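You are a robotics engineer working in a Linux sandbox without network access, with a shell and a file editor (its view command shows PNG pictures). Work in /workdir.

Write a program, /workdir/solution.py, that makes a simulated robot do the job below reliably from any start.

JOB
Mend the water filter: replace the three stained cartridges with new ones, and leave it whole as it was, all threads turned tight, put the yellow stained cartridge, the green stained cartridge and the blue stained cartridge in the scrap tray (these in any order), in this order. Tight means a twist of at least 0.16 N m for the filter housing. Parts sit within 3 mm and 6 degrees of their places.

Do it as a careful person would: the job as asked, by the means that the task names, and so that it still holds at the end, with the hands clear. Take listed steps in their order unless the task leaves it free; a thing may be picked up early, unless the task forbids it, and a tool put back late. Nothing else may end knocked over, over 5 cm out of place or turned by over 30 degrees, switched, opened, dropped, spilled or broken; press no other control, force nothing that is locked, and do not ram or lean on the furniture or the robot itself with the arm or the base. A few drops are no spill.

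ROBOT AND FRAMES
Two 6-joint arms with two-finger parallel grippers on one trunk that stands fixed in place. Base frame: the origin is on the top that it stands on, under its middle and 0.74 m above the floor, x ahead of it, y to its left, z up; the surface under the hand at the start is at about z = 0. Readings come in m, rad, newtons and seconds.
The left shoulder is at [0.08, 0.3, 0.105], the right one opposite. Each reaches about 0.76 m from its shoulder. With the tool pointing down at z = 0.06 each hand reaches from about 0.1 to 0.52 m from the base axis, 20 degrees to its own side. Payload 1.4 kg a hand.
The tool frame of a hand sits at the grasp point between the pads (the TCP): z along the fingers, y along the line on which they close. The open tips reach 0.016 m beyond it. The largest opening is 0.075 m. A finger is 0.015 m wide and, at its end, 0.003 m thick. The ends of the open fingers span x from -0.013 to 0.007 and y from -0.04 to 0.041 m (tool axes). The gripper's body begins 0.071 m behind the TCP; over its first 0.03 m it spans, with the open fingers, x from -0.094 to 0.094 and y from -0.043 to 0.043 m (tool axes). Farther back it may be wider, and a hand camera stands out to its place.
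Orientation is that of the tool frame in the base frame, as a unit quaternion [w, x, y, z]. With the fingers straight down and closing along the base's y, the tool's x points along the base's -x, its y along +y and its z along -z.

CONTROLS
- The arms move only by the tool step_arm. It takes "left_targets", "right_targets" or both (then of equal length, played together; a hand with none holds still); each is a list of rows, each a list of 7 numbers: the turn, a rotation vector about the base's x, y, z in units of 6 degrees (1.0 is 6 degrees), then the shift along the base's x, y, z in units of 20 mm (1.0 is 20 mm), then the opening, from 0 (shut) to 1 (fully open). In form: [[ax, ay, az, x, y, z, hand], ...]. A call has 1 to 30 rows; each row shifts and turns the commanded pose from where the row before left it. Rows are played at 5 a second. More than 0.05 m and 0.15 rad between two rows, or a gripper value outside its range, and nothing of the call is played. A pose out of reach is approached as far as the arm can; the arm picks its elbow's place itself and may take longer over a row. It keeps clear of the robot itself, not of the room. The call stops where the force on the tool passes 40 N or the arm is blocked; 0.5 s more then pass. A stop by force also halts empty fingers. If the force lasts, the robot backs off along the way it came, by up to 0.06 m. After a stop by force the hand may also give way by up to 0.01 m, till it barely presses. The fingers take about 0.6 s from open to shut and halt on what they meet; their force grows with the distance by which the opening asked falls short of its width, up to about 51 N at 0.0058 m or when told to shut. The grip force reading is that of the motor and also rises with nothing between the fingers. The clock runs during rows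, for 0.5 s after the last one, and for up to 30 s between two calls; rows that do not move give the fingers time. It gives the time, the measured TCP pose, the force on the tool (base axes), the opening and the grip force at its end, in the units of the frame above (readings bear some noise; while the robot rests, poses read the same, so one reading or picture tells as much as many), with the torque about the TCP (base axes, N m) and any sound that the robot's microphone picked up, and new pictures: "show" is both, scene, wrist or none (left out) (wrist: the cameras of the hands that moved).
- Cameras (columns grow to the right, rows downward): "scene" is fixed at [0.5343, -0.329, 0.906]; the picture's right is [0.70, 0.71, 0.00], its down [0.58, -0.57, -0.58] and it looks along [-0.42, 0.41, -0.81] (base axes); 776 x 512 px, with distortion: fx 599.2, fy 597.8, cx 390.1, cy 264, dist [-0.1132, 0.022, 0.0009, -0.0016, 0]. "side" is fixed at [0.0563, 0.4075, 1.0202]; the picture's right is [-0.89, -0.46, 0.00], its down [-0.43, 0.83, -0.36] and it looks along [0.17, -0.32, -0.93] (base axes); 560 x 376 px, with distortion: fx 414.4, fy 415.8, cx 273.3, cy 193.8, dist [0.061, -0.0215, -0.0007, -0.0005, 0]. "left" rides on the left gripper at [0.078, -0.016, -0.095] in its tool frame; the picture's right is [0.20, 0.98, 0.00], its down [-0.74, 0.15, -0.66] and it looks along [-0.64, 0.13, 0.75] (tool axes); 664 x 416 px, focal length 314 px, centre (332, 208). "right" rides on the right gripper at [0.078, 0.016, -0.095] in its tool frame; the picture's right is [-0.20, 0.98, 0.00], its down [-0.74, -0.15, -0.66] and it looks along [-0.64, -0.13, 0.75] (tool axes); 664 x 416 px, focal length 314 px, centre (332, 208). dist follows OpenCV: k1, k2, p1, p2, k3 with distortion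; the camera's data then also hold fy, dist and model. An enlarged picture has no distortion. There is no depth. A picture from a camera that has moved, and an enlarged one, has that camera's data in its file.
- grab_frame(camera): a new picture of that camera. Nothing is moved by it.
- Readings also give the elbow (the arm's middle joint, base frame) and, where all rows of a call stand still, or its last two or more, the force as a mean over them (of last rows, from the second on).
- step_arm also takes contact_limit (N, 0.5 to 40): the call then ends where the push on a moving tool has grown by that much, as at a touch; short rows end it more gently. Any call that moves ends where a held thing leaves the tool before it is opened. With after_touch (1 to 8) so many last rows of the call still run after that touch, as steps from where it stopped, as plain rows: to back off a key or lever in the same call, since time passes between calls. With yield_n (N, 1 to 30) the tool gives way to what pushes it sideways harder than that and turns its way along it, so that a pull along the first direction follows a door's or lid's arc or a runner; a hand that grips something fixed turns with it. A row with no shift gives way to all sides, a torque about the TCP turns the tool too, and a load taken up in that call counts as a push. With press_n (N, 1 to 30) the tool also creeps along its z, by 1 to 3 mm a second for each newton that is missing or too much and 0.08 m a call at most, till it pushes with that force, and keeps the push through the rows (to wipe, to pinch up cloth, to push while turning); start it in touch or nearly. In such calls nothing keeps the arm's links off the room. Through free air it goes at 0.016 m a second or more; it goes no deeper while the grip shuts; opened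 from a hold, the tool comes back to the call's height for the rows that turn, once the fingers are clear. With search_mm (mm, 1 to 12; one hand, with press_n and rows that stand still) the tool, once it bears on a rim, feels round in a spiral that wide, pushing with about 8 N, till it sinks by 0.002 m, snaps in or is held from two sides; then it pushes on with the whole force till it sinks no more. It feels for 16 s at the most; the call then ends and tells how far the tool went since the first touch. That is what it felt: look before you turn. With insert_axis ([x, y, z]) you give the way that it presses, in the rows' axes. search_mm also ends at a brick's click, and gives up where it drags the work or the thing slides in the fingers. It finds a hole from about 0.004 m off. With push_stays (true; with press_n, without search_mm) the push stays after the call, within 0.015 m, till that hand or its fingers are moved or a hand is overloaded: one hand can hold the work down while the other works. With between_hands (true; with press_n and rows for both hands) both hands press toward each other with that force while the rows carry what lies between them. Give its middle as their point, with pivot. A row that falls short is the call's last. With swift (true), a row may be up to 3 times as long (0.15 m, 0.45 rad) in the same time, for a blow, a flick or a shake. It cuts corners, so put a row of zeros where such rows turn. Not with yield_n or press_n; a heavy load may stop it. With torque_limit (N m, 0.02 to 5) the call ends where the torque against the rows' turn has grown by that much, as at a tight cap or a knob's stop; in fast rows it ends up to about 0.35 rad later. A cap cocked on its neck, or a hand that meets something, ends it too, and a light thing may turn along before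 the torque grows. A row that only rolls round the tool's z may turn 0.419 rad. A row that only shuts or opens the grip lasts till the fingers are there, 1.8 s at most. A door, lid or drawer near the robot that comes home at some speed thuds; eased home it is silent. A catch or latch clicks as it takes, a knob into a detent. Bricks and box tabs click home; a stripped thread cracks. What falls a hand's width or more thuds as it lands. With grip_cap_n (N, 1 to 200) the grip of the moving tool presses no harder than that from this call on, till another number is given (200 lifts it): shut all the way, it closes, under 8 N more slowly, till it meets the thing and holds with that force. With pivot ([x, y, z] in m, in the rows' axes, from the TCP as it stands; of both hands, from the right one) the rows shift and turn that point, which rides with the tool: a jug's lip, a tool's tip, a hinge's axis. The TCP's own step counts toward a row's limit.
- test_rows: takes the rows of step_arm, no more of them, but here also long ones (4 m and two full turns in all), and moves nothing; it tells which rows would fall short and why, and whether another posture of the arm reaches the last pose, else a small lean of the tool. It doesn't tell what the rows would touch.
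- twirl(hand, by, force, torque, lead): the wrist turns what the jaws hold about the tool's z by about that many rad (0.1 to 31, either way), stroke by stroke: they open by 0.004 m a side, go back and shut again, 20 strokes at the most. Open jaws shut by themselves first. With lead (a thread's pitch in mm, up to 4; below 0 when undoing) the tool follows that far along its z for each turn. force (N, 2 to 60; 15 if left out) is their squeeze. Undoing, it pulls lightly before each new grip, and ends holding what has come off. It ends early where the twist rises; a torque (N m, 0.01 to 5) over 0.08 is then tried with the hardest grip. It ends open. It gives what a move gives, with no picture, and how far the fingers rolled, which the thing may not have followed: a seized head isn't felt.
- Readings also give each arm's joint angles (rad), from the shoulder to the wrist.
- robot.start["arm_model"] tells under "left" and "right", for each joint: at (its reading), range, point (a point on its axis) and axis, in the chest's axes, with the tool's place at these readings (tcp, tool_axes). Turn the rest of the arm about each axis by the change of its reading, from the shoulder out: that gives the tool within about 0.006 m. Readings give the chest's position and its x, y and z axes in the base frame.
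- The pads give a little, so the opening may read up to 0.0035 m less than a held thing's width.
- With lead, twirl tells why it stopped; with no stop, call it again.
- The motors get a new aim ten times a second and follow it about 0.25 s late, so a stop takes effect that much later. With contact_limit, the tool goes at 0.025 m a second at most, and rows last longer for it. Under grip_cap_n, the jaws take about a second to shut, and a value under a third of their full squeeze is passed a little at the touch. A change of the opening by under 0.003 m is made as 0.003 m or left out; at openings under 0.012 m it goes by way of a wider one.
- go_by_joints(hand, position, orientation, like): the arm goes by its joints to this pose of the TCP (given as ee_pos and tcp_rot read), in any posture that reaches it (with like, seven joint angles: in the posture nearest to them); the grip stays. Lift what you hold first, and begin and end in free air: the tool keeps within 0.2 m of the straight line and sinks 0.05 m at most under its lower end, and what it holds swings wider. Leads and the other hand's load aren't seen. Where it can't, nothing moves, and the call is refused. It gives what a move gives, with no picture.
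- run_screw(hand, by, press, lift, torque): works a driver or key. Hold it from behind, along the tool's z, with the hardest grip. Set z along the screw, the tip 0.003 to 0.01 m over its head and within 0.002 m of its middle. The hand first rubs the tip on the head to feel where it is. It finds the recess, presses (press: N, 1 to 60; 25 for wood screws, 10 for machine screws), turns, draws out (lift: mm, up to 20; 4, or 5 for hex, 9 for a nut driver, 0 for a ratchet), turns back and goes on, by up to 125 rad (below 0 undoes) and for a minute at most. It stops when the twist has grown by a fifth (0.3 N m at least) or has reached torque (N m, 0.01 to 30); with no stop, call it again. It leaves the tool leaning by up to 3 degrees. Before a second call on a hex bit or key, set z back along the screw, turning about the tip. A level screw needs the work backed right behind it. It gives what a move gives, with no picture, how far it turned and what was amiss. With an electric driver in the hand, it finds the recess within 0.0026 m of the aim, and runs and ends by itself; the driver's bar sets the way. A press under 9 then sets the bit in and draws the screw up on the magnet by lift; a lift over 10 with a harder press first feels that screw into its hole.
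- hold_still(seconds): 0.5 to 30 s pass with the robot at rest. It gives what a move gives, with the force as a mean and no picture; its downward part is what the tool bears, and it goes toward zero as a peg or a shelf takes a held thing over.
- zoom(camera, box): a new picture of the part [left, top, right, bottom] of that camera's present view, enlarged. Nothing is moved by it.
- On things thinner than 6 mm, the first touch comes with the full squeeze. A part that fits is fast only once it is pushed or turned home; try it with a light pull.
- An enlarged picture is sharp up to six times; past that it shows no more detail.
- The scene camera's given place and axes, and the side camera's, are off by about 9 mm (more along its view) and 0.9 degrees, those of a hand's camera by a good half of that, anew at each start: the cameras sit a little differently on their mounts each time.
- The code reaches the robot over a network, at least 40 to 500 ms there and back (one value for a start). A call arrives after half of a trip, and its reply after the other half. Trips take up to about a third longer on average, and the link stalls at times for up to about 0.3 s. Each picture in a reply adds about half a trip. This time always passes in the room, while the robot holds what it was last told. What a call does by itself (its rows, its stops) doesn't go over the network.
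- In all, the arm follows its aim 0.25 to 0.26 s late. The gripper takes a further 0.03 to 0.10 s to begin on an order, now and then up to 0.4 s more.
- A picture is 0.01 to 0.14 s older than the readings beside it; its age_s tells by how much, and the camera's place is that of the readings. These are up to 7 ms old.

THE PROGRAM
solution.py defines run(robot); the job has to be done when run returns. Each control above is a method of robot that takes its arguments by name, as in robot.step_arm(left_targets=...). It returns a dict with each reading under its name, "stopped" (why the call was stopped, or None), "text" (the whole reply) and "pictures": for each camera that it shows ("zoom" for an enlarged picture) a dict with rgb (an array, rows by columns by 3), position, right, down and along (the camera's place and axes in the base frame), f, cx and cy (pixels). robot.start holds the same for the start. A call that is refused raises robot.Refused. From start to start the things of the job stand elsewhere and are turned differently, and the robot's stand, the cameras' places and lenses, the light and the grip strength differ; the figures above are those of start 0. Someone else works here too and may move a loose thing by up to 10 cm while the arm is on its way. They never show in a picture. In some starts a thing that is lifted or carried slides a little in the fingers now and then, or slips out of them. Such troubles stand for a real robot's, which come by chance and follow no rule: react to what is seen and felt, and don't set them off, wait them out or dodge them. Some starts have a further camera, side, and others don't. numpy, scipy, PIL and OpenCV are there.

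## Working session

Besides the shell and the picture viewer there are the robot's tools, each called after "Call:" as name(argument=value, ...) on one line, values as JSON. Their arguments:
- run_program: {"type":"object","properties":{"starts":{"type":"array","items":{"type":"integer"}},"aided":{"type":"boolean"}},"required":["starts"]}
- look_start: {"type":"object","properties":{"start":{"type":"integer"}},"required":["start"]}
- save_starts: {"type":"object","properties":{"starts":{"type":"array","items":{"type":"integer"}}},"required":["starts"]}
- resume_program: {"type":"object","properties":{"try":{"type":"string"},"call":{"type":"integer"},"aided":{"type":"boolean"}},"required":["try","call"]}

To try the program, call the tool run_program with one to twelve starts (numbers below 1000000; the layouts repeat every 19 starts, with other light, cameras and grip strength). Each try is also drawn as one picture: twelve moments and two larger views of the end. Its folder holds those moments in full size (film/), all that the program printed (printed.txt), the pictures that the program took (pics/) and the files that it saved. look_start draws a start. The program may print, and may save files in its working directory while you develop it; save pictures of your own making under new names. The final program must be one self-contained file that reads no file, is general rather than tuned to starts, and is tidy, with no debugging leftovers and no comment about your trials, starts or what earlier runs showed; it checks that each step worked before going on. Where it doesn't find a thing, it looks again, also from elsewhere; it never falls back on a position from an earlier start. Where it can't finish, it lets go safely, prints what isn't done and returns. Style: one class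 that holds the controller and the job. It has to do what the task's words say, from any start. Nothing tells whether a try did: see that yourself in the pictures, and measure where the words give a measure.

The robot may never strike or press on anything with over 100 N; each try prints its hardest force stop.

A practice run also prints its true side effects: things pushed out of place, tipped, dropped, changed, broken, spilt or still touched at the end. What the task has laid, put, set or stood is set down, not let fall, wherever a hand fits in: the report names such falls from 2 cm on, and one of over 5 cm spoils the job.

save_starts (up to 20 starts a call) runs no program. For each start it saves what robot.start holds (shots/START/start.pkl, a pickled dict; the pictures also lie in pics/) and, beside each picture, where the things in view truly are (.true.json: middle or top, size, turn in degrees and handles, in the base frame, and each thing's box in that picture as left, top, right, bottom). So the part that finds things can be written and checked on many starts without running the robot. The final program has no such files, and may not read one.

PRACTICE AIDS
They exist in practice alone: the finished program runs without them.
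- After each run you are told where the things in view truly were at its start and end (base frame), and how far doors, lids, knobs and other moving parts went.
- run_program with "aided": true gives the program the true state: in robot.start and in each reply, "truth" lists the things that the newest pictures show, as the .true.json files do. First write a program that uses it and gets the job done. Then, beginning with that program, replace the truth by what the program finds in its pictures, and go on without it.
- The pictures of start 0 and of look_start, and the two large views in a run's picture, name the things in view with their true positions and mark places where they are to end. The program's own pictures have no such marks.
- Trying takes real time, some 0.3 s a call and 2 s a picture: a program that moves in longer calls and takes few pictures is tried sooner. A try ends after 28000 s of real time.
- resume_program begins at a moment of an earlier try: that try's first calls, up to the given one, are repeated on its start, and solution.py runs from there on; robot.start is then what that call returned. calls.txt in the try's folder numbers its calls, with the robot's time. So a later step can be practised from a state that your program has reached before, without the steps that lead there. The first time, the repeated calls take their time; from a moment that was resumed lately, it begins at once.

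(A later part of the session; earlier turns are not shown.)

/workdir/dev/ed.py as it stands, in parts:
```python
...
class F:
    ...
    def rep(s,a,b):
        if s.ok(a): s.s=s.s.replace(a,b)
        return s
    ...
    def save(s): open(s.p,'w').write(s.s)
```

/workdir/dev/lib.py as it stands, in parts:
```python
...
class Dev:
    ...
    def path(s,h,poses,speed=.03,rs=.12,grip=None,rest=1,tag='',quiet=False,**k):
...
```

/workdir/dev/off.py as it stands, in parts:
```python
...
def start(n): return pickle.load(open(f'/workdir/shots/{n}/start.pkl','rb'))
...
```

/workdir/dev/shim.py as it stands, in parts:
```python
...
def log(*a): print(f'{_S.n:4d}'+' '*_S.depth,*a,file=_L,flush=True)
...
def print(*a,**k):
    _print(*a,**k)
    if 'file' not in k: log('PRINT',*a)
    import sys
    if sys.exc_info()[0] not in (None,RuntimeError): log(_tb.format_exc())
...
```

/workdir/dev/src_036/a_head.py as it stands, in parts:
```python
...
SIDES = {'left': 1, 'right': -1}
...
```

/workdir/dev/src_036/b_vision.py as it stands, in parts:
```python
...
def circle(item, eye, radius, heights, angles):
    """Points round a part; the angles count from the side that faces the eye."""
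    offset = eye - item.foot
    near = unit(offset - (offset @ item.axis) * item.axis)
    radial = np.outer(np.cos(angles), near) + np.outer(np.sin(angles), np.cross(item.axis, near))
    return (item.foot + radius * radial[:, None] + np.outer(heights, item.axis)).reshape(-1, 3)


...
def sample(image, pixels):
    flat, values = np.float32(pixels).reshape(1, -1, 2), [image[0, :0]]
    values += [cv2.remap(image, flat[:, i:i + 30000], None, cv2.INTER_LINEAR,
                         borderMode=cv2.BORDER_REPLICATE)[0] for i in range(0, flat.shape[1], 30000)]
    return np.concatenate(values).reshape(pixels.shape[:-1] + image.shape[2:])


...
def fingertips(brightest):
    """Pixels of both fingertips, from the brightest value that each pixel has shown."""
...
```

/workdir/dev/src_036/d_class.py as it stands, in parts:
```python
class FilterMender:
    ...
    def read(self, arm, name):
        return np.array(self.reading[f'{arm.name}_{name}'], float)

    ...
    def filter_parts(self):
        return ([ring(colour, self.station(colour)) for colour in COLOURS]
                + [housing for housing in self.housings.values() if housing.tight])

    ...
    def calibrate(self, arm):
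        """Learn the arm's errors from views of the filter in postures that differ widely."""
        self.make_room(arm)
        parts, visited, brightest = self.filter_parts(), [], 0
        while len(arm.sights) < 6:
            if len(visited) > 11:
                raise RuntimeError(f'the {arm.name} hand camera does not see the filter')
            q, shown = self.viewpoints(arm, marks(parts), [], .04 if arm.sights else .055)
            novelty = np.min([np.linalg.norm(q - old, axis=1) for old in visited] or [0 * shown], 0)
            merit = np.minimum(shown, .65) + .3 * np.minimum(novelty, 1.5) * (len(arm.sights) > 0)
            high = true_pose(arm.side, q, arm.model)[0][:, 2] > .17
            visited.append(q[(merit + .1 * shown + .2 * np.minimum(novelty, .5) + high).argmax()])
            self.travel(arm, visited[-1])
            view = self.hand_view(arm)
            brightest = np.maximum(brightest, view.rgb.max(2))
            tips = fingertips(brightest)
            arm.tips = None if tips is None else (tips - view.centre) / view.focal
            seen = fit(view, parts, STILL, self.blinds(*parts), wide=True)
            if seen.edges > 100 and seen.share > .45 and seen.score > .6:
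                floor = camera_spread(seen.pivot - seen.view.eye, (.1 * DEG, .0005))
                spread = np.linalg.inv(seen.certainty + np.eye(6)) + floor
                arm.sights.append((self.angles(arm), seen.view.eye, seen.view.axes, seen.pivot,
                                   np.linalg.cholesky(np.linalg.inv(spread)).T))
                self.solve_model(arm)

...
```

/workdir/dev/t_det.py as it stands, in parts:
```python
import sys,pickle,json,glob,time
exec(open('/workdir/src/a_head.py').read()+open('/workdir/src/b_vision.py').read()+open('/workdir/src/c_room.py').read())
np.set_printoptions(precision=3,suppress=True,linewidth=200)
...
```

```bash
cd /workdir; sed -n 1,60p dev/off.py; ls shots | wc -l; ls runs | tr '\n' ' ' | tail -c 1500; grep -n "FINGERTIP\|def camera_mount" -A3 src/a_head.py | head -40
```

```text
"""offline harness: exec(open('/workdir/dev/off.py').read())"""
import sys,pickle,json,glob,time
exec(''.join(open(f).read() for f in sorted(glob.glob('/workdir/src/*.py'))))
np.set_printoptions(precision=2,suppress=True,linewidth=220)
def truth(n):
    T={}
    for f in glob.glob(f'/workdir/shots/{n}/pics/*.true.json'):
        d=json.load(open(f)); d=d if isinstance(d,list) else d['things']
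        for t in d:
            if 'centre' in t: T[(t['name'],tuple(t['centre']))]=t
    return list(T.values())
def start(n): return pickle.load(open(f'/workdir/shots/{n}/start.pkl','rb'))
def mender(n):
    m=FilterMender(Record(start=start(n))); T=truth(n)
    H=np.array(sorted([t['centre'] for t in T if t['name']=='filter housing'],key=lambda c:c[1]))
    m.set_filter(H[1],np.arctan2(*(H[2]-H[0])[1::-1]))
    for t in (*m.housings.values(),*m.stained.values()): t.foot,t.site,t.seated=m.station(t.colour),'station',True
    for t,c in zip(m.new.values(),[t['centre'] for t in T if t['name']=='filter cartridge']): t.foot,t.site=np.array([c[0],c[1],0.]),'table'
    tr=[t for t in T if t['name']=='scrap tray'][0]
    m.tray=Record(centre=np.array([*tr['centre'][:2],0.]),angle=(tr['yaw']+90)*DEG)
    return m
def checkpoint(path,n=0):
    m=FilterMender(Record(start=start(n))); vars(m).update(pickle.load(open(path,'rb')))
    for t in m.housings.values(): t.bands=HOUSING_BANDS
    for t in m.things: vars(t).setdefault('fallen',False); vars(t).setdefault('tight',False); vars(t).setdefault('detours',0); vars(t).setdefault('opening',min(2*t.radius+FINGER_ROOM,FULL_GAP))
    for name,c in m.cameras.items():
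        if 'first' not in vars(c): c.first=np.float32(cv2.imread(sorted(glob.glob(path.split('/cp/')[0]+f'/pics/0*_{name}.png'))[1])[...,::-1])
    return m
def replay(path):
    vv,parts,freedom,others,wide,a,k=pickle.load(open(path,'rb'))
    png=vv.pop('png')
    if png is None: png=pickle.load(open(path[:-5]+'0.pkl','rb'))[0]['png']
    vv.setdefault('name','left'); return Record(**vv,maps={},rgb=np.float32(cv2.imdecode(png,1))),parts,freedom,others,wide,a,k
def overlay(view,parts,others=()):
    im=cv2.cvtColor(np.uint8(view.rgb),cv2.COLOR_RGB2BGR)
    for it in parts:
        for e in outlines(view.eye,it):
            hid=hidden(e[0],view.eye,[*parts,*others,*view.blinds])
            for p,h in zip(project(view,e[0]),hid):
                if abs(p).max()<3000: cv2.circle(im,(int(p[0]*8),int(p[1]*8)),8,(90,90,90) if h else (255,0,255),-1,cv2.LINE_AA,3)
    return im
def edge_overlay(r,others=()):
    v=r.view; im=cv2.resize(cv2.cvtColor(np.uint8(v.rgb),cv2.COLOR_RGB2BGR),None,fx=2,fy=2,interpolation=cv2.INTER_CUBIC)
    pts,px,nm,s=find_edges(v,r.parts,others,2); good={tuple(p) for p,a,n in zip(pts,px,nm) if abs((project(v,p)-a)@n)<1}; weak={tuple(p) for p in pts}
    for it in r.parts:
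        for e in outlines(v.eye,it):
            hid=hidden(e[0],v.eye,[*r.parts,*others,*v.blinds])
            for P,p,h in zip(e[0],project(v,e[0]),hid):
                if abs(p).max()<3000 and not h: cv2.circle(im,(int((p[0]*2+.5)*8),int((p[1]*2+.5)*8)),12,(0,255,0) if tuple(P) in good else (255,255,0) if tuple(P) in weak else (0,0,255),-1,cv2.LINE_AA,3)
    return im
def refit(path):
    v,parts,fr,oth,w,a,k=replay(path); return fit(v,parts,fr,oth,w,*a,**k),oth
def crop(r,oth,W=300,H=400):
    im=edge_overlay(r,oth); c=(2*project(r.view,np.mean([middle(p) for p in r.parts],0))).astype(int)
    x=int(np.clip(c[0]-W//2,0,im.shape[1]-W)); y=int(np.clip(c[1]-H//2,0,im.shape[0]-H)); return im[y:y+H,x:x+W].copy()
def sheet(paths,out='/tmp/m.png',cols=5,W=300,H=400):
    ims=[]
    for p in paths:
        r,oth=refit(p); im=crop(r,oth,W,H); cv2.putText(im,f"{p.split('/')[-3][:3]} {p.split('/')[-1][:-4]} e{r.edges} {r.share:.2f} s{r.score:.2f}",(2,14),0,.5,(255,0,255),2); ims.append(im)
    ims+=[0*ims[0]]*(-len(ims)%cols); cv2.imwrite(out,np.vstack([np.hstack(ims[i:i+cols]) for i in range(0,len(ims),cols)]))
39
002_start9 003_start6 004_start12 004_start3 005_start12 006_start12 007_start12 008_start12 009_start12 010_start12 011_start12 012_start12 013_start12 014_start12 015_start12 016_start12 017_start0 018_start0 019_start0 020_start0 021_start10 021_start14 021_start18 021_start7 022_start1 022_start11 022_start13 022_start15 022_start16 022_start2 022_start3 022_start4 022_start5 022_start6 022_start8 022_start9 023_start6 024_start6 025_start15 026_start15 027_start14 028_start15 029_start15 030_start13 031_start9 032_start6 033_start19 033_start20 033_start25 033_start26 033_start28 033_start29 033_start31 033_start32 033_start33 033_start35 033_start36 033_start37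 035_start35 036_start38 036_start39 036_start41 036_start42 036_start44 036_start45 036_start48 036_start50 036_start51 036_start52 036_start54 036_start56 26:FINGERTIP = np.array([.0065, 0, .016])
27-FRICTION_LAG = np.array([.010, .018, .023, .026, .019, .019])
28-BACKLASH = .0025
29-FLEX = np.array([.0015, .002, .004])
--
199:def camera_mount(side, model):
200-    """Place and axes of the hand camera in the tool frame."""
201-    along = unit(np.array([-.6431, .1333 * side, .7541]))
202-    right = unit(np.cross(along, UP))
```

```bash
cd /workdir; sed -n 1015,1122p src/d_class.py
```

```text
            raise RuntimeError(f'{housing.name} did not come tight')
        housing.tight, housing.foot, housing.axis = True, self.station(housing.colour), UP

    # ------------------------------------------------------------ the job

    def next_step(self):
        """The first thing that is still to do, or None."""
        if self.centre is None:
            return self.find_filter
        for arm in self.arms:
            if len(arm.sights) < 6:
                return partial(self.calibrate, arm)
        if not self.tray:
            return self.find_tray
        if any(thing.site is None for thing in self.things):
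            return self.find_things
        held = [arm.load for arm in self.arms if arm.load]
        for thing in held or self.things:
            if thing.fallen and not (thing.site == 'tray' and thing is self.stained[thing.colour]):
                return partial(self.stand_up, thing)
        for colour in COLOURS:
            housing, stained, new = self.housings[colour], self.stained[colour], self.new[colour]
            if housing.site == 'station' and not (housing.free or new.seated and housing.seated):
                return partial(self.unscrew, housing)
            if not new.seated:
                if housing.site in ('station', 'hand'):
                    return partial(self.park, housing, 'station')
                if stained.site in ('station', 'hand'):
                    return partial(self.park, stained, 'tray')
                return partial(self.transfer, new, 'station')
            if not housing.seated:
                return partial(self.transfer, housing, 'station')
            if not housing.tight:
                return partial(self.tighten, housing)
        for stained in held or self.stained.values():
            if stained.site != 'tray':
                return partial(self.transfer, stained, 'tray')
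        return None

    def free_hands(self):
        """After a setback: note a lost load, let go of what is fixed, and rise into free air."""
        for arm in (arm for arm in self.arms if arm.rest is None):
            if arm.load and not self.holds(arm, arm.load):
                arm.load.foot = carried(arm.grasp, *self.pose(arm)).foot
                arm.load.site, arm.load = None, None
            if not arm.load and arm.gap < FULL_GAP:
                self.set_fingers(arm, min(arm.gap + SQUEEZE + FINGER_ROOM, FULL_GAP))
            place, axes = self.pose(arm)
            q = true_angles(arm.side, place + np.outer(np.arange(1, 13) * .01, UP), axes, arm.model)
            q = np.vstack([self.angles(arm), q[np.cumprod(joint_margin(q) > .04) > 0]])
            self.drive(arm, q[:np.minimum(self.clearance(arm, q), .02).argmax() + 1], learn=0)
            arm.gap = arm.gap if arm.load else FULL_GAP

    def begin(self):
        for arm in self.arms:
            self.realign(arm)
            x, y, _ = self.pose(arm)[0]
            self.line(arm, np.array([x - .04, y, .2]), attitude(0., 20 * DEG))

    def attempt(self, step):
        """Take a step; tells whether it went without a setback."""
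        try:
            step()
            return True
        except (RuntimeError, ValueError, IndexError) as setback:
            print(f'Setback: {setback}.')
            if step != self.free_hands:
                self.attempt(self.free_hands)
            return False

    def not_done(self):
        left = [f'{new.name} is not in the filter' for new in self.new.values() if not new.seated]
        left += [f'{item.name} is not tight' for item in self.housings.values() if not item.tight]
        return left + [f'{stained.name} is not in the scrap tray'
                       for stained in self.stained.values() if stained.site != 'tray']

    def put_aside(self, arm):
        """Set the load down on the table, standing or lying, so that the job can be given up."""
        thing = arm.load
        places = self.table_places(thing)[:60:3]
        places += [centred(thing.bands, place.foot + thing.radius * UP, axis)
                   for place in places[:5] for axis in heading(SPINS[::3])]
        merit, _, _, target = self.plan(thing, places, 'table')
        if not merit:
            raise RuntimeError(f'no place was found for {thing.name}')
        self.set_down(arm, target, 'table')

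    def work(self):
        setbacks = 0
        for _ in range(90):
            step = self.next_step()
            if step is None or setbacks > 20:
                break
            if not self.attempt(step):
                setbacks += 8 if step == self.find_things else 1
        for arm in self.arms:
            if arm.load:
                self.attempt(partial(self.put_aside, arm))
        for arm in self.arms:
            self.attempt(partial(self.rest, arm))
        left = self.not_done()
        print(f"Not done: {'; '.join(left)}." if left else 'The job is done.')


def run(robot):
    mender = FilterMender(robot)
    mender.attempt(mender.begin)
    mender.work()
```

```bash
cd /workdir; ls shots | sort -n | tr '\n' ' '; cat > dev/t_tips.py <<'E'
exec(open('/workdir/dev/off.py').read())
import os
ims=[]
for n in sorted(int(x) for x in os.listdir('shots')):
    s=start(n)
    for a in ('left','right'):
        rgb=s['pictures'][a]['rgb']; t=fingertips(rgb.max(2))
        c=np.array([332,208])-.5
        if t is None: print(n,a,None)
        else: print(n,a,(t-c).round(1).ravel(),(t[1]-t[0]).round(1))
        if n%5==0:
            im=cv2.cvtColor(rgb,cv2.COLOR_RGB2BGR).copy()
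            if t is not None:
                for p in t: cv2.circle(im,tuple(np.int32(p.round())),4,(0,0,255),1)
            ims.append(im[60:330,130:540])
ims=ims[:16]
cv2.imwrite('/tmp/m.png',np.vstack([np.hstack(ims[i:i+4]) for i in range(0,len(ims)-3,4)]))
E
python dev/t_tips.py
```

```text
0 1 2 3 4 5 6 7 8 9 10 11 12 13 14 15 16 17 18 38 39 40 41 42 43 44 45 46 47 48 49 50 51 52 53 54 55 56 57 0 left [-97.7 -71.3  82.  -38.9] [179.7  32.4]
0 right [-91.5 -31.2  91.8 -64.1] [183.3 -32.9]
1 left [-96.7 -62.1  92.7 -29.4] [189.4  32.7]
1 right [-96.2 -20.7  90.2 -53. ] [186.4 -32.3]
2 left [-97.2 -43.6  93.  -12. ] [190.2  31.5]
2 right [-92.8 -19.6  90.7 -51.4] [183.4 -31.8]
3 left [-99.2 -75.6 103.8 -39. ] [203.   36.6]
3 right [-73.8 -25.7  94.2 -55.4] [168.  -29.7]
4 left [-115.7  -58.8    2.2  -49.8] [117.9   9. ]
4 right [-90.  -23.4  87.2 -53.5] [177.2 -30.1]
5 left [-102.5  -60.8   89.2  -25.9] [191.7  34.9]
5 right [-89.8 -16.5  99.2 -49.6] [189.  -33.1]
6 left [-89.  -59.5  95.8 -25.9] [184.8  33.6]
6 right [-84.5 -30.2  94.5 -62.3] [179.  -32.2]
7 left None
7 right [-77.5 -26.2 100.  -57.7] [177.5 -31.5]
8 left [-96.2 -55.9  81.5 -24. ] [177.7  31.8]
8 right [-97.5 -22.2  96.2 -53.5] [193.7 -31.3]
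9 left [-134.8  -63.9   64.7  -29.6] [199.5  34.3]
9 right [-82.8 -31.7 101.5 -63.7] [184.3 -32. ]
10 left [-134.2  -82.   109.8  -26.1] [244.   55.9]
10 right [-86.2 -33.7 102.8 -67.7] [189.1 -34.1]
11 left [-95.7 -47.   84.  -17.2] [179.7  29.8]
11 right [-82.5 -30.2  84.7 -61.2] [167.2 -31. ]
12 left [-105.2  -34.8    1.7  -26.9] [106.9   7.8]
12 right [-100.5  -31.2   77.2  -62.8] [177.7 -31.6]
13 left [-103.5  -62.5  100.1  -26.9] [203.6  35.6]
13 right [-109.7  -17.1   78.   -50.6] [187.7 -33.5]
14 left [-84.5 -44.4  99.5 -12.3] [184.   32.1]
14 right [-161.5  -95.9   99.   -53.4] [260.5  42.5]
15 left [-101.2  -53.1   81.   -22.2] [182.2  30.9]
15 right [-84.8 -21.5  92.7 -52.3] [177.4 -30.9]
16 left [-105.5  -71.9   92.   -36.4] [197.5  35.5]
16 right [-94.5  -9.1  81.  -38. ] [175.5 -28.9]
17 left [-89.2 -65.1  99.2 -31.2] [188.4  33.9]
17 right [-90.  -27.5  99.7 -59.1] [189.7 -31.6]
18 left [-78.5 -50.6  88.7 -24.3] [167.2  26.3]
18 right [-73.5 -23.8 101.7 -54.4] [175.2 -30.5]
38 left [-85.2 -53.3 100.5 -23.6] [185.7  29.7]
38 right [-76.8 -40.5 109.  -75.8] [185.8 -35.3]
39 left [-159.4  -46.1   84.    -8.5] [243.4  37.6]
39 right [-92.8 -23.5  90.5 -56.6] [183.3 -33.2]
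40 left [-103.2  -67.7   79.5  -34.4] [182.7  33.3]
40 right [-98.5 -30.3 103.2 -66.9] [201.7 -36.6]
41 left [-92.8 -54.   88.  -23.4] [180.8  30.6]
41 right [-93.8 -29.4  94.2 -62.1] [188.  -32.7]
42 left [-92.  -59.3 106.5 -25.1] [198.5  34.2]
42 right [-93.  -21.5  74.5 -50.7] [167.5 -29.1]
43 left [-93.  -51.6  99.7 -19.8] [192.7  31.9]
43 right [-84.3 -31.5  97.7 -65.5] [182.  -33.9]
44 left [-94.5 -48.3  89.7 -16.8] [184.2  31.6]
44 right [-93.7 -28.8  86.5 -59.7] [180.2 -30.9]
45 left None
45 right [-96.  -34.1  89.2 -66.6] [185.2 -32.5]
46 left [-79.7 -69.3 103.5 -35. ] [183.2  34.3]
46 right [-89.8 -10.7  90.  -41. ] [179.8 -30.4]
47 left [-133.1  -61.5   74.   -28.2] [207.1  33.4]
47 right [-79.5 -28.5 109.4 -60.6] [188.9 -32.1]
48 left [-136.9  -79.7   80.7  -30.2] [217.6  49.5]
48 right [-81.7 -22.3 104.2 -56.3] [185.9 -34. ]
49 left [-80.7 -54.2  97.5 -22.2] [178.2  32. ]
49 right [-90.5 -27.3  99.2 -58.7] [189.7 -31.4]
50 left [-79.7 -50.6  89.7 -19.2] [169.4  31.4]
50 right [-84.  -37.7 101.2 -72.6] [185.2 -34.9]
51 left [-98.2 -53.6  74.  -22.5] [172.2  31.1]
51 right [-90.5  -9.1  84.7 -38.1] [175.2 -29. ]
52 left [-101.2  -49.7   82.   -19. ] [183.2  30.7]
52 right [-160.7  -95.5   89.2  -56.7] [249.9  38.9]
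53 left [-84.2 -58.5 101.  -26.6] [185.2  31.8]
53 right [-89.5 -25.9  79.7 -54. ] [169.2 -28. ]
54 left [-97.2 -47.8  87.5 -18.6] [184.7  29.2]
54 right [-91.8 -25.6  89.7 -58.5] [181.5 -32.9]
55 left [-99.7 -62.9  60.5 -29.9] [160.2  33.1]
55 right [-86.5 -22.1  92.5 -55.8] [179.  -33.7]
56 left [-130.8  -78.3  112.3  -26.8] [243.2  51.5]
56 right [-90.  -17.6  91.7 -48.2] [181.7 -30.7]
57 left [-87.2 -52.8  95.7 -20.3] [182.9  32.5]
57 right [-99.1 -22.8  89.  -56. ] [188.1 -33.1]
```

View /tmp/m.png

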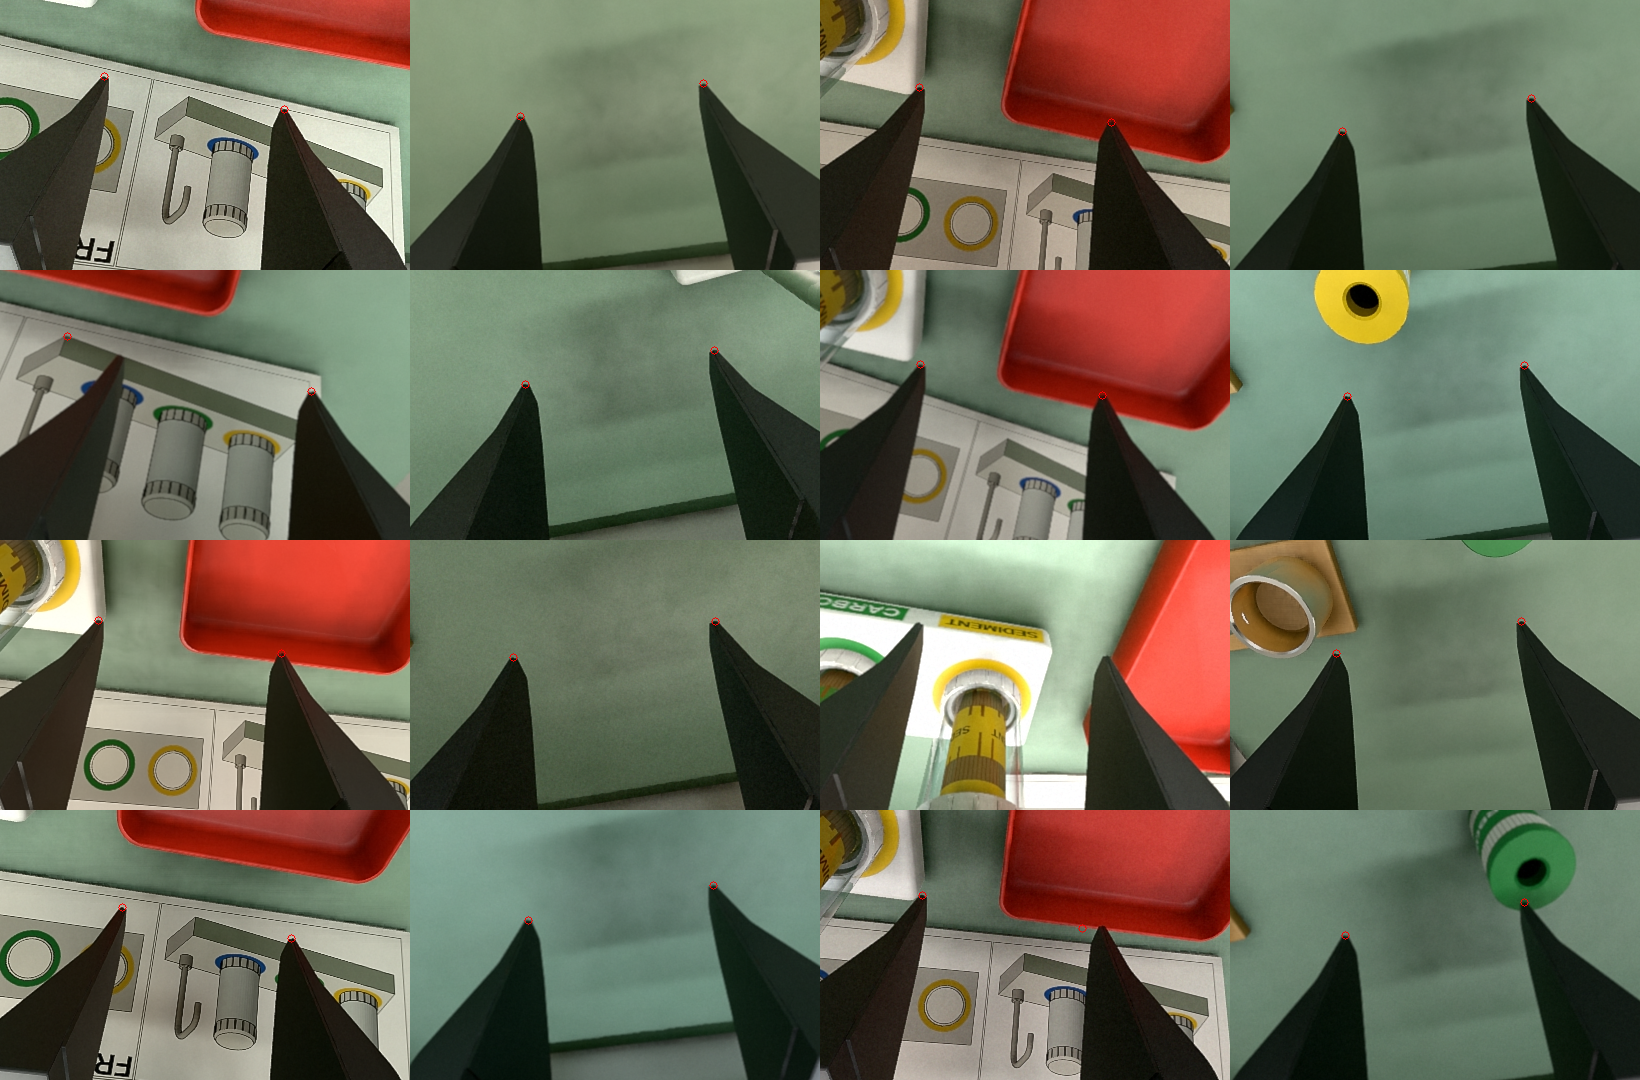

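```bash
cd /workdir; cat > dev/t_tips2.py <<'E'
exec(open('/workdir/dev/off.py').read())
# outline of both fingers relative to tips, right camera, clean starts
for n in (0,5,10,15,40,45,50,3,42):
    rgb=start(n)['pictures']['right']['rgb']; t=fingertips(rgb.max(2)); g=cv2.GaussianBlur(np.float32(rgb.max(2)),(0,0),.7)
    out=[]
    for p in t:
        r=[]
        for dy in (2,5,10,15,20,30,40,50):
            row=cv2.getRectSubPix(g,(161,1),(float(p[0]),float(p[1]+dy)))[0]
            th=(row.min()+np.percentile(row,85))/2; m=np.nonzero(row<th)[0]
            r.append((int(m.min()-80),int(m.max()-80)))
        out.append(r)
    print(n,out[0]); print('  ',out[1])
E
python dev/t_tips2.py; sed -n 1,75p src/a_head.py
```

```text
0 [(-3, 4), (-5, 5), (-9, 7), (-12, 10), (-15, 12), (-22, 13), (-28, 14), (-36, 15)]
   [(-4, 3), (-4, 6), (-4, 10), (-4, 14), (-4, 18), (-2, 27), (-1, 37), (1, 51)]
5 [(-3, 4), (-5, 5), (-8, 8), (-11, 10), (-14, 12), (-20, 13), (-26, 14), (-33, 15)]
   [(-4, 3), (-4, 6), (-4, 10), (-4, 15), (-4, 19), (-3, 27), (-1, 36), (1, 48)]
10 [(-4, 4), (-5, 5), (-8, 7), (-11, 10), (-14, 12), (-20, 13), (-27, 14), (-34, 15)]
   [(-4, 4), (-5, 6), (-5, 11), (-5, 16), (-5, 21), (-4, 30), (-2, 41), (0, 56)]
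15 [(-4, 3), (-6, 5), (-8, 7), (-11, 10), (-14, 11), (-20, 12), (-26, 13), (-33, 14)]
   [(-4, 3), (-4, 5), (-4, 10), (-4, 14), (-4, 18), (-3, 26), (-1, 35), (1, 48)]
40 [(-4, 4), (-6, 5), (-9, 8), (-12, 10), (-16, 13), (-22, 14), (-29, 15), (-36, 16)]
   [(-4, 4), (-5, 6), (-5, 11), (-5, 16), (-5, 20), (-4, 29), (-2, 39), (0, 52)]
45 [(-4, 4), (-6, 5), (-9, 7), (-12, 10), (-16, 12), (-22, 13), (-29, 14), (-37, 15)]
   [(-4, 4), (-4, 6), (-4, 10), (-4, 15), (-4, 19), (-3, 28), (-1, 37), (1, 51)]
50 [(-4, 4), (-5, 5), (-8, 7), (-12, 9), (-15, 11), (-21, 13), (-27, 14), (-35, 15)]
   [(-4, 4), (-4, 7), (-4, 12), (-4, 17), (-4, 21), (-3, 31), (-1, 43), (1, 58)]
3 [(-3, 3), (-5, 5), (-8, 7), (-10, 9), (-13, 10), (-18, 11), (-24, 12), (-32, 14)]
   [(-4, 3), (-4, 6), (-4, 10), (-4, 14), (-3, 18), (-2, 27), (0, 37), (2, 50)]
42 [(-3, 4), (-5, 5), (-8, 7), (-11, 10), (-14, 11), (-21, 12), (-27, 13), (-36, 14)]
   [(-3, 3), (-4, 5), (-3, 9), (-3, 12), (-2, 16), (-1, 23), (1, 32), (3, 44)]
"""Renew the three cartridges of the water filter, then put the stained ones in the scrap tray.

Every part is a stack of coloured round bands. The fixed cameras find the parts roughly; the hand
cameras, calibrated on the filter itself, measure them again before each grasp and each insertion.
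Lengths are in metres, angles in radians.
"""
from functools import partial
from itertools import islice, product
from types import SimpleNamespace as Record

import cv2
import numpy as np
from scipy.optimize import least_squares
from scipy.spatial.transform import Rotation

UP = np.array([0., 0., 1.])
DEG = np.pi / 180

# The arms.
SIDES = {'left': 1, 'right': -1}
JOINT_LOW = np.array([-2.583, -1.536, .42, -1.536, .035, -2.059])
JOINT_HIGH = np.array([3.019, 2.059, 3.054, 1.536, 3.107, 2.059])
TOOL_DOWN = np.diag([-1., 1., -1.])
WRIST_TO_TCP = np.array([-.044, 0, -.1663])
FULL_GAP = .075
FINGERTIP = np.array([.0065, 0, .016])
FRICTION_LAG = np.array([.010, .018, .023, .026, .019, .019])
BACKLASH = .0025
FLEX = np.array([.0015, .002, .004])
# Spread of the calibration: joint offsets, shift of the base, place and turn of the camera, flex.
MODEL_SPREAD = np.r_[np.array([2.5, 1.5, 1.5, 3, 3, 3]) * DEG, .03, .025, .015,
                     [.006] * 3, [.012] * 3, .001, .002, .003]

SPINS = np.arange(24) * 15 * DEG
TILTS = np.array([25, 30, 20, 35, 15, 40, 8, 45, 0, 52]) * DEG
FALLEN_TILTS = np.array([55, 48, 62, 40, 70, 25, 90, -55, -48, -62, -40, -70, -90]) * DEG
REST_TURNS = np.array([65, 20, 105]) * DEG
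SWEEP_TURNS = np.array([50, 0, -40, -80]) * DEG
TABLE_MIDDLE, TABLE_HALF = np.array([.25, 0, 0]), (.35, .55)

# How far a camera's given pose may be off: angle and distance.
FIXED_DOUBT, CORRECTED_DOUBT = (DEG, .012), (.3 * DEG, .003)
HAND_DOUBTS = (4.5 * DEG, .02), (2 * DEG, .012), (.15 * DEG, .0008)
# How far things may lie from where they are expected: three turns and three shifts.
STILL = np.zeros(6)
FILTER_SHIFTS = np.array([[0, 0, .015, .004, .004, 0], [0, 0, .04, .02, .02, 0],
                          [0, 0, .15, .035, .035, 0]])
ON_TABLE = np.array([.003, .003, .001, .015, .015, .0015])
NEARBY = np.array([0, 0, 0, .003, .003, 0])
ON_STATION = np.array([.06, .06, .001, .003, .003, .006])
IN_FINGERS = np.array([.02, .07, .02, .005, .001, .005])
ANYHOW = np.array([.12, .12, .12, .012, .012, .005])

# The filter and its parts.
COLOURS = ('blue', 'green', 'yellow')
STATION_PITCH = .095
DECK = .034
NECK_HEIGHT = .012
SPIGOT_HEIGHT = .02
THREAD_PITCH = .003
THREAD_TURN = 760 * DEG
THREAD_RISE = THREAD_PITCH * THREAD_TURN / (2 * np.pi)
TIGHT_TWIST = .42
CARTRIDGE_RADIUS, CARTRIDGE_LENGTH = .018, .095
HOUSING_RADIUS, HOUSING_LENGTH = .029, .118
SQUEEZE, FINGER_ROOM = .0044, .02
TRAY_HALF, TRAY_RIM, TRAY_FLOOR = np.array([.1, .08]), .04, .004
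# Base, tap, spout and leaflets as (centre, half size, rounding, lean), with x along the row.
FILTER_SOLIDS = [([-.027, 0, .017], [.165, .0525, .017], 0, 0),
                 ([-.167, -.021, .085], [0, 0, .085], .009, 0),
                 ([-.167, .013, .152], [0, .034, .018], .006, 0),
                 ([.23, -.165, .13], [.31, .04, .15], 0, .29),
                 ([-.8, -.165, .13], [.35, .04, .15], 0, .29)]
# Hue, its half width, and the least saturation.
HUES = {'yellow': (48, 10, .75), 'green': (119, 44, .38), 'blue': (226, 34, .38),
```

```bash
cd /workdir; cat > dev/t_tips3.py <<'E'
exec(open('/workdir/dev/off.py').read())
import os,re
old=fingertips
FINGER_SLOPES = np.array([[-.57, .46], [-.03, .8]])
def fingertips(brightest, side):
    grey = cv2.GaussianBlur(np.float32(brightest), (0, 0), .7)
    level, down, tips = np.log(grey + 15), np.arange(2., 22, 2), []
    outward = np.repeat([[-2., 0], [2, 0], [0, -2]], len(down), 0)
    for sign, slopes in zip((-1, 1), -side * FINGER_SLOPES[::-side, ::-side]):
        outline = np.c_[np.r_[slopes[0] * down - 2.8, slopes[1] * down + 2.8, .15 * (down - 11)],
                        np.r_[down, down, 0 * down]]
        spots = np.array(list(product(332 + sign * np.arange(55, 130, .5), range(110, 215))))
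        contrast = (sample(level, spots[:, None] + outline + outward)
                    - sample(level, spots[:, None] + outline - outward))
        x, y = spots[np.sqrt(np.maximum(contrast, 0)).mean(1).argmax()]
        column = cv2.getRectSubPix(grey, (1, 9), (x, y))[:, 0]
        low, span = column[-2:].mean(), max(column[:2].mean() - column[-2:].mean(), 1)
        tips.append((x, y - 4.5 + np.clip((column - low) / span, 0, 1).sum()))
    return np.array(tips)
D={'left':[],'right':[]}
for n in sorted(int(x) for x in os.listdir('shots')):
    s=start(n)
    for a in ('left','right'):
        g=s['pictures'][a]['rgb'].max(2); t=fingertips(g,SIDES[a]); o=old(g); d=t[1]-t[0]
        bad=abs(d[1]-SIDES[a]*.1765*d[0])>2
        if o is not None and abs(o-t).max()<3: D[a].append((t-o).ravel())
        if bad or o is None or abs(o-t).max()>1.2: print(n,a,(t-[331.5,207.5]).round(1).ravel(),d.round(1),round(d[1]-SIDES[a]*.1765*d[0],1),None if o is None else (t-o).ravel().round(1))
for a in D: print(a,np.mean(D[a],0),np.std(D[a],0))
E
time python dev/t_tips3.py
```

```text
2 left [-97.  -43.4  93.5 -12.3] [190.5  31.1] -2.5 [ 0.2  0.1  0.5 -0.3]
4 left [-115.   -58.7   90.5  -24.1] [205.5  34.6] -1.7 [ 0.7  0.1 88.3 25.7]
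7 left [-97.5 -48.   92.  -16.8] [189.5  31.2] -2.2 None
8 left [-93.5 -55.9  84.  -24.5] [177.5  31.4] 0.1 [ 2.7 -0.   2.5 -0.5]
8 right [-97.5 -22.3  95.  -53.4] [192.5 -31.1] 2.9 [ 0.  -0.  -1.2  0.2]
9 left [-107.   -62.2   65.   -29.6] [172.   32.6] 2.3 [27.8  1.7  0.3  0. ]
10 left [-82.  -62.9 110.  -26.1] [192.   36.7] 2.8 [52.2 19.1  0.2 -0.1]
12 left [-104.   -34.4   71.    -7.4] [175.   27.1] -3.8 [ 1.2  0.3 69.3 19.6]
14 right [-79.5 -24.2  98.5 -53.4] [178.  -29.2] 2.2 [82.  71.7 -0.5 -0. ]
17 right [-90.5 -27.6  99.  -59. ] [189.5 -31.4] 2.1 [-0.5 -0.1 -0.7  0.1]
18 left [-77.5 -50.3  89.  -23.5] [166.5  26.8] -2.6 [1.  0.3 0.3 0.9]
38 left [-84.5 -53.1 101.  -23.7] [185.5  29.4] -3.3 [ 0.7  0.1  0.5 -0.1]
38 right [-77.  -40.5 108.  -75.8] [185.  -35.3] -2.6 [-0.2  0.  -1.   0.1]
39 left [-87.  -37.2  84.   -8.4] [171.   28.8] -1.4 [72.4  8.9  0.   0.1]
41 left [-91.5 -53.8  88.  -23.4] [179.5  30.4] -1.2 [1.3 0.2 0.  0. ]
43 left [-92.  -51.5  99.5 -19.8] [191.5  31.7] -2.1 [ 1.   0.2 -0.2 -0. ]
45 left [-103.   -65.2   84.5  -32.2] [187.5  33. ] -0.1 None
46 left [-79.5 -69.5 103.5 -35. ] [183.   34.6] 2.3 [ 0.2 -0.2  0.   0.1]
47 left [-109.   -60.6   74.   -28.2] [183.   32.4] 0.1 [24.1  0.9  0.  -0. ]
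48 left [-91.5 -62.8  80.5 -30.2] [172.   32.6] 2.2 [45.4 16.9 -0.2 -0. ]
50 right [-84.  -37.7 101.  -72.6] [185.  -34.9] -2.2 [ 0.  -0.  -0.2 -0. ]
52 right [-92.5 -28.1  88.5 -56.6] [181.  -28.5] 3.5 [68.2 67.4 -0.7  0.1]
54 left [-96.5 -47.7  87.  -18.4] [183.5  29.4] -3.0 [ 0.7  0.  -0.5  0.2]
55 left [-99.5 -62.9  80.5 -32. ] [180.   30.9] -0.8 [ 0.2  0.  20.  -2.1]
55 right [-86.5 -22.1  92.  -55.7] [178.5 -33.6] -2.1 [ 0.  -0.  -0.5  0.1]
56 left [-75.5 -57.2 110.5 -23.1] [186.  34.] 1.2 [55.3 21.1 -1.8  3.6]
left [ 0.78  0.09  0.22 -0.03] [0.52 0.11 0.52 0.21]
right [-0.1  -0.03 -0.61  0.07] [0.2  0.05 0.29 0.07]
real	0m5.929s
user	0m5.459s
sys	0m0.714s
```

```bash
cd /workdir/dev; cat > e40.py <<'E'
from ed import *
F('src/a_head.py').rep("""FINGERTIP = np.array([.0065, 0, .016])
""","""FINGERTIP = np.array([.0065, 0, .016])
# The right hand's picture of its fingers: each edge's column beside the tip, and its slope.
FINGER_EDGES = np.array([[[-2.95, -.57], [2.65, .46]], [[-3.45, -.03], [2.15, .8]]])
""").save()
s=open('/workdir/src/b_vision.py').read()
i=s.index('def fingertips(')
s=s[:i]+'''def fingertips(brightest, side):
    """Pixels of both fingertips, from the brightest value that each pixel has shown; or None."""
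    grey = cv2.GaussianBlur(np.float32(brightest), (0, 0), .7)
    level, down, tips = np.log(grey + 15), np.arange(2., 22, 2), []
    outward = np.repeat([[-2., 0], [2, 0], [0, -2]], len(down), 0)
    for sign, edges in zip((-1, 1), -side * FINGER_EDGES[::-side, ::-side]):
        outline = np.c_[np.r_[(edges[:, :1] + edges[:, 1:] * down).ravel(), .15 * (down - 11)],
                        np.r_[down, down, 0 * down]]
        spots = np.array(list(product(grey.shape[1] / 2 + sign * np.arange(50, 135, .5),
                                      grey.shape[0] / 2 - np.arange(-10, 100))))
        contrast = (sample(level, spots[:, None] + outline + outward)
                    - sample(level, spots[:, None] + outline - outward))
        x, y = spots[np.sqrt(np.maximum(contrast, 0)).mean(1).argmax()]
        column = cv2.getRectSubPix(grey, (1, 9), (x, y))[:, 0]
        low, span = column[-2:].mean(), max(column[:2].mean() - column[-2:].mean(), 1)
        tips.append(np.array([x, y - 4.5 + np.clip((column - low) / span, 0, 1).sum()]))
    across, drop = tips[1] - tips[0]
    return np.array(tips) if 150 < across < 225 and abs(drop - .176 * side * across) < 7 else None
'''
open('/workdir/src/b_vision.py','w').write(s)
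F('src/d_class.py').rep("""        parts, visited, brightest = self.filter_parts(), [], 0
""","""        parts, visited = self.filter_parts(), []
        brightest = self.robot.start['pictures'][arm.name]['rgb'].max(2)
""").rep("tips = fingertips(brightest)","tips = fingertips(brightest, arm.side)").save()
E
python e40.py; cd ..; cat > dev/t_tips4.py <<'E'
exec(open('/workdir/dev/off.py').read())
import os
for run in sorted(glob.glob('runs/036_*')+glob.glob('runs/033_*')):
    for a in ('left','right'):
        fs=sorted(glob.glob(f'{run}/pics/*_{a}.png'),key=lambda f:int(os.path.basename(f).split('_')[0]))[:7]
        b=0;T=[]
        for f in fs:
            b=np.maximum(b,cv2.imread(f).max(2)); T.append(fingertips(b,SIDES[a]))
        if any(t is None for t in T): print(run,a,'None',[t is None for t in T]); continue
        T=np.array(T); print(run[5:],a,os.path.basename(fs[0]),(T[-1]-[331.5,207.5]).ravel().round(1),np.abs(T-T[-1]).max((1,2)).round(1))
E
python dev/t_tips4.py
```

```text
033_start19 left 000_left.png [-100.   -47.5   81.   -16.7] [0.5 0.3 0.5 0.  0.  0.  0. ]
033_start19 right 000_right.png [-94.  -10.6  86.  -42.5] [0.5 0.6 0.6 0.6 0.6 0.1 0. ]
033_start20 left 000_left.png [-93.  -65.9 103.  -31.4] [0.4 0.9 0.1 0.1 0.5 0.5 0. ]
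033_start20 right 000_right.png [-90.  -28.7  87.  -59.1] [0.2 0.3 0.3 0.  0.  0.  0. ]
033_start25 left 000_left.png [-115.5  -58.6   88.5  -22.8] [0.5 0.2 0.2 0.2 0.2 0.2 0. ]
033_start25 right 000_right.png [-73.5 -22.9 102.5 -52.7] [0.5 0.5 0.5 0.2 0.  0.  0. ]
033_start26 left 000_left.png [-82.  -46.3 104.  -15.8] [0.5 0.2 0.1 0.  0.  0.  0. ]
033_start26 right 000_right.png [-92.5 -17.6  83.  -47.3] [0.2 0.2 0.5 0.5 0.2 0.2 0. ]
033_start28 left 000_left.png [-85.  -59.8 103.5 -27.5] [0.2 0.5 0.1 0.1 0.1 0.1 0. ]
033_start28 right 000_right.png [-84.  -29.9  84.  -59. ] [0.6 0.6 0.5 0.3 0.3 0.  0. ]
033_start29 left 000_left.png [-100.   -49.1   91.   -16.9] [0.5 0.4 0.5 0.5 0.2 0.2 0. ]
033_start29 right 000_right.png [-97.  -31.2  84.  -61.8] [0.5 0.5 0.5 0.1 0.  0.  0. ]
033_start31 left 000_left.png [-110.5  -47.4   80.5  -12.1] [0.5 0.  0.  0.  0.  0.  0. ]
033_start31 right 000_right.png [-86.5  -3.  107.5 -35.3] [0.5 0.5 0.1 0.1 0.  0.  0. ]
033_start32 left 000_left.png [-90.  -54.   81.5 -23.8] [0.5 0.5 0.5 0.5 0.5 0.  0. ]
033_start32 right 000_right.png [-102.   -16.7   87.   -50.2] [0.5 0.2 0.  0.  0.  0.  0. ]
033_start33 left 000_left.png [-96.  -59.1  96.  -25.1] [0.1 0.1 0.2 0.2 0.  0.  0. ]
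033_start33 right 000_right.png [-89.5 -31.8  94.  -64.7] [0.6 0.  0.  0.  0.  0.  0. ]
033_start35 left 000_left.png [-103.5  -62.5   90.5  -28.5] [0.6 0.6 0.6 0.5 0.  0.  0. ]
033_start35 right 000_right.png [-94.  -15.7  81.  -45.7] [0.1 0.1 0.3 0.3 0.2 0.  0. ]
033_start36 left 000_left.png [-92.5 -56.7  85.5 -26.6] [0.1 0.1 0.1 0.1 0.1 0.1 0. ]
033_start36 right 000_right.png [-88.5 -14.8  86.  -44. ] [0.4 0.4 0.3 0.2 0.2 0.  0. ]
033_start37 left 000_left.png [-98.5 -59.9  82.5 -28.6] [0.5 0.5 0.5 0.  0.  0.  0. ]
033_start37 right 000_right.png [-94.5 -20.3 104.  -53.4] [0.4 0.5 0.  0.  0.5 0.5 0. ]
036_start38 left 000_left.png [-85.  -53.1 100.5 -23.6] [0.1 0.1 0.3 0.1 0.1 0.  0. ]
036_start38 right 000_right.png [-77.  -40.4 109.  -75.7] [0.5 0.1 0.5 0.2 0.  0.  0. ]
036_start39 left 000_left.png [-87.5 -37.4  83.5  -8.3] [0.1 0.5 0.1 0.2 0.  0.  0. ]
036_start39 right 000_right.png [-92.5 -23.2  90.5 -56.7] [0.2 0.3 0.3 0.4 0.4 0.  0. ]
036_start41 left 000_left.png [-92.5 -53.9  88.  -23.4] [0.2 0.2 0.3 0.  0.  0.  0. ]
036_start41 right 000_right.png [-94.  -29.4  94.5 -62.2] [0.5 0.5 0.5 0.  0.  0.  0. ]
036_start42 left 000_left.png [-92.  -59.3 107.  -25.2] [0.1 0.1 0.1 0.  0.  0.  0. ]
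036_start42 right 000_right.png [-93.  -21.3  74.5 -50.5] [0.3 0.3 0.2 0.2 0.2 0.2 0. ]
036_start44 left 000_left.png [-94.5 -48.3  89.  -16.5] [0.5 0.5 0.  0.5 0.  0.  0. ]
036_start44 right 000_right.png [-93.5 -28.8  87.  -59.4] [0.5 0.5 0.5 0.  0.1 0.  0. ]
036_start45 left 000_left.png [-104.   -64.9   84.5  -31.5] [0.5 0.5 0.  0.  0.  0.  0. ]
036_start45 right 000_right.png [-96.5 -34.2  89.5 -66.5] [0.1 0.1 0.3 0.5 0.5 0.1 0. ]
036_start48 left 000_left.png [-93.  -61.8  80.5 -30. ] [1.2 1.2 0.2 0.2 0.2 0.2 0. ]
036_start48 right 000_right.png [-81.5 -22.2 104.  -56. ] [0.5 0.2 0.  0.  0.  0.  0. ]
036_start50 left 000_left.png [-80.  -50.6  90.  -19.3] [0.5 0.1 0.  0.  0.  0.  0. ]
036_start50 right 000_right.png [-84.  -37.7 102.  -72.2] [0.5 0.  0.2 0.2 0.  0.  0. ]
036_start51 left 000_left.png [-98.5 -53.5  73.5 -22.9] [0.5 0.5 0.5 0.  0.5 0.  0. ]
036_start51 right 000_right.png [-90.5  -8.7  84.5 -37.7] [0.4 0.4 0.4 0.  0.  0.  0. ]
036_start52 left 000_left.png [-101.   -49.7   82.   -18.9] [0.1 0.1 0.2 0.1 0.1 0.  0. ]
036_start52 right 000_right.png [-93.  -25.4  89.  -56.7] [2.7 0.1 0.1 0.  0.  0.  0. ]
036_start54 left 000_left.png [-97.  -47.6  87.  -18.4] [0.2 0.2 0.2 0.2 0.1 0.1 0. ]
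036_start54 right 000_right.png [-92.  -25.7  90.  -58.3] [0.5 0.5 0.5 0.5 0.5 0.  0. ]
036_start56 left 000_left.png [-76.  -57.1 111.  -22.9] [0.5 0.  0.5 0.5 0.5 0.5 0. ]
036_start56 right 000_right.png [-89.5 -17.2  92.  -48.1] [0.5 0.5 0.5 0.1 0.1 0.  0. ]
```

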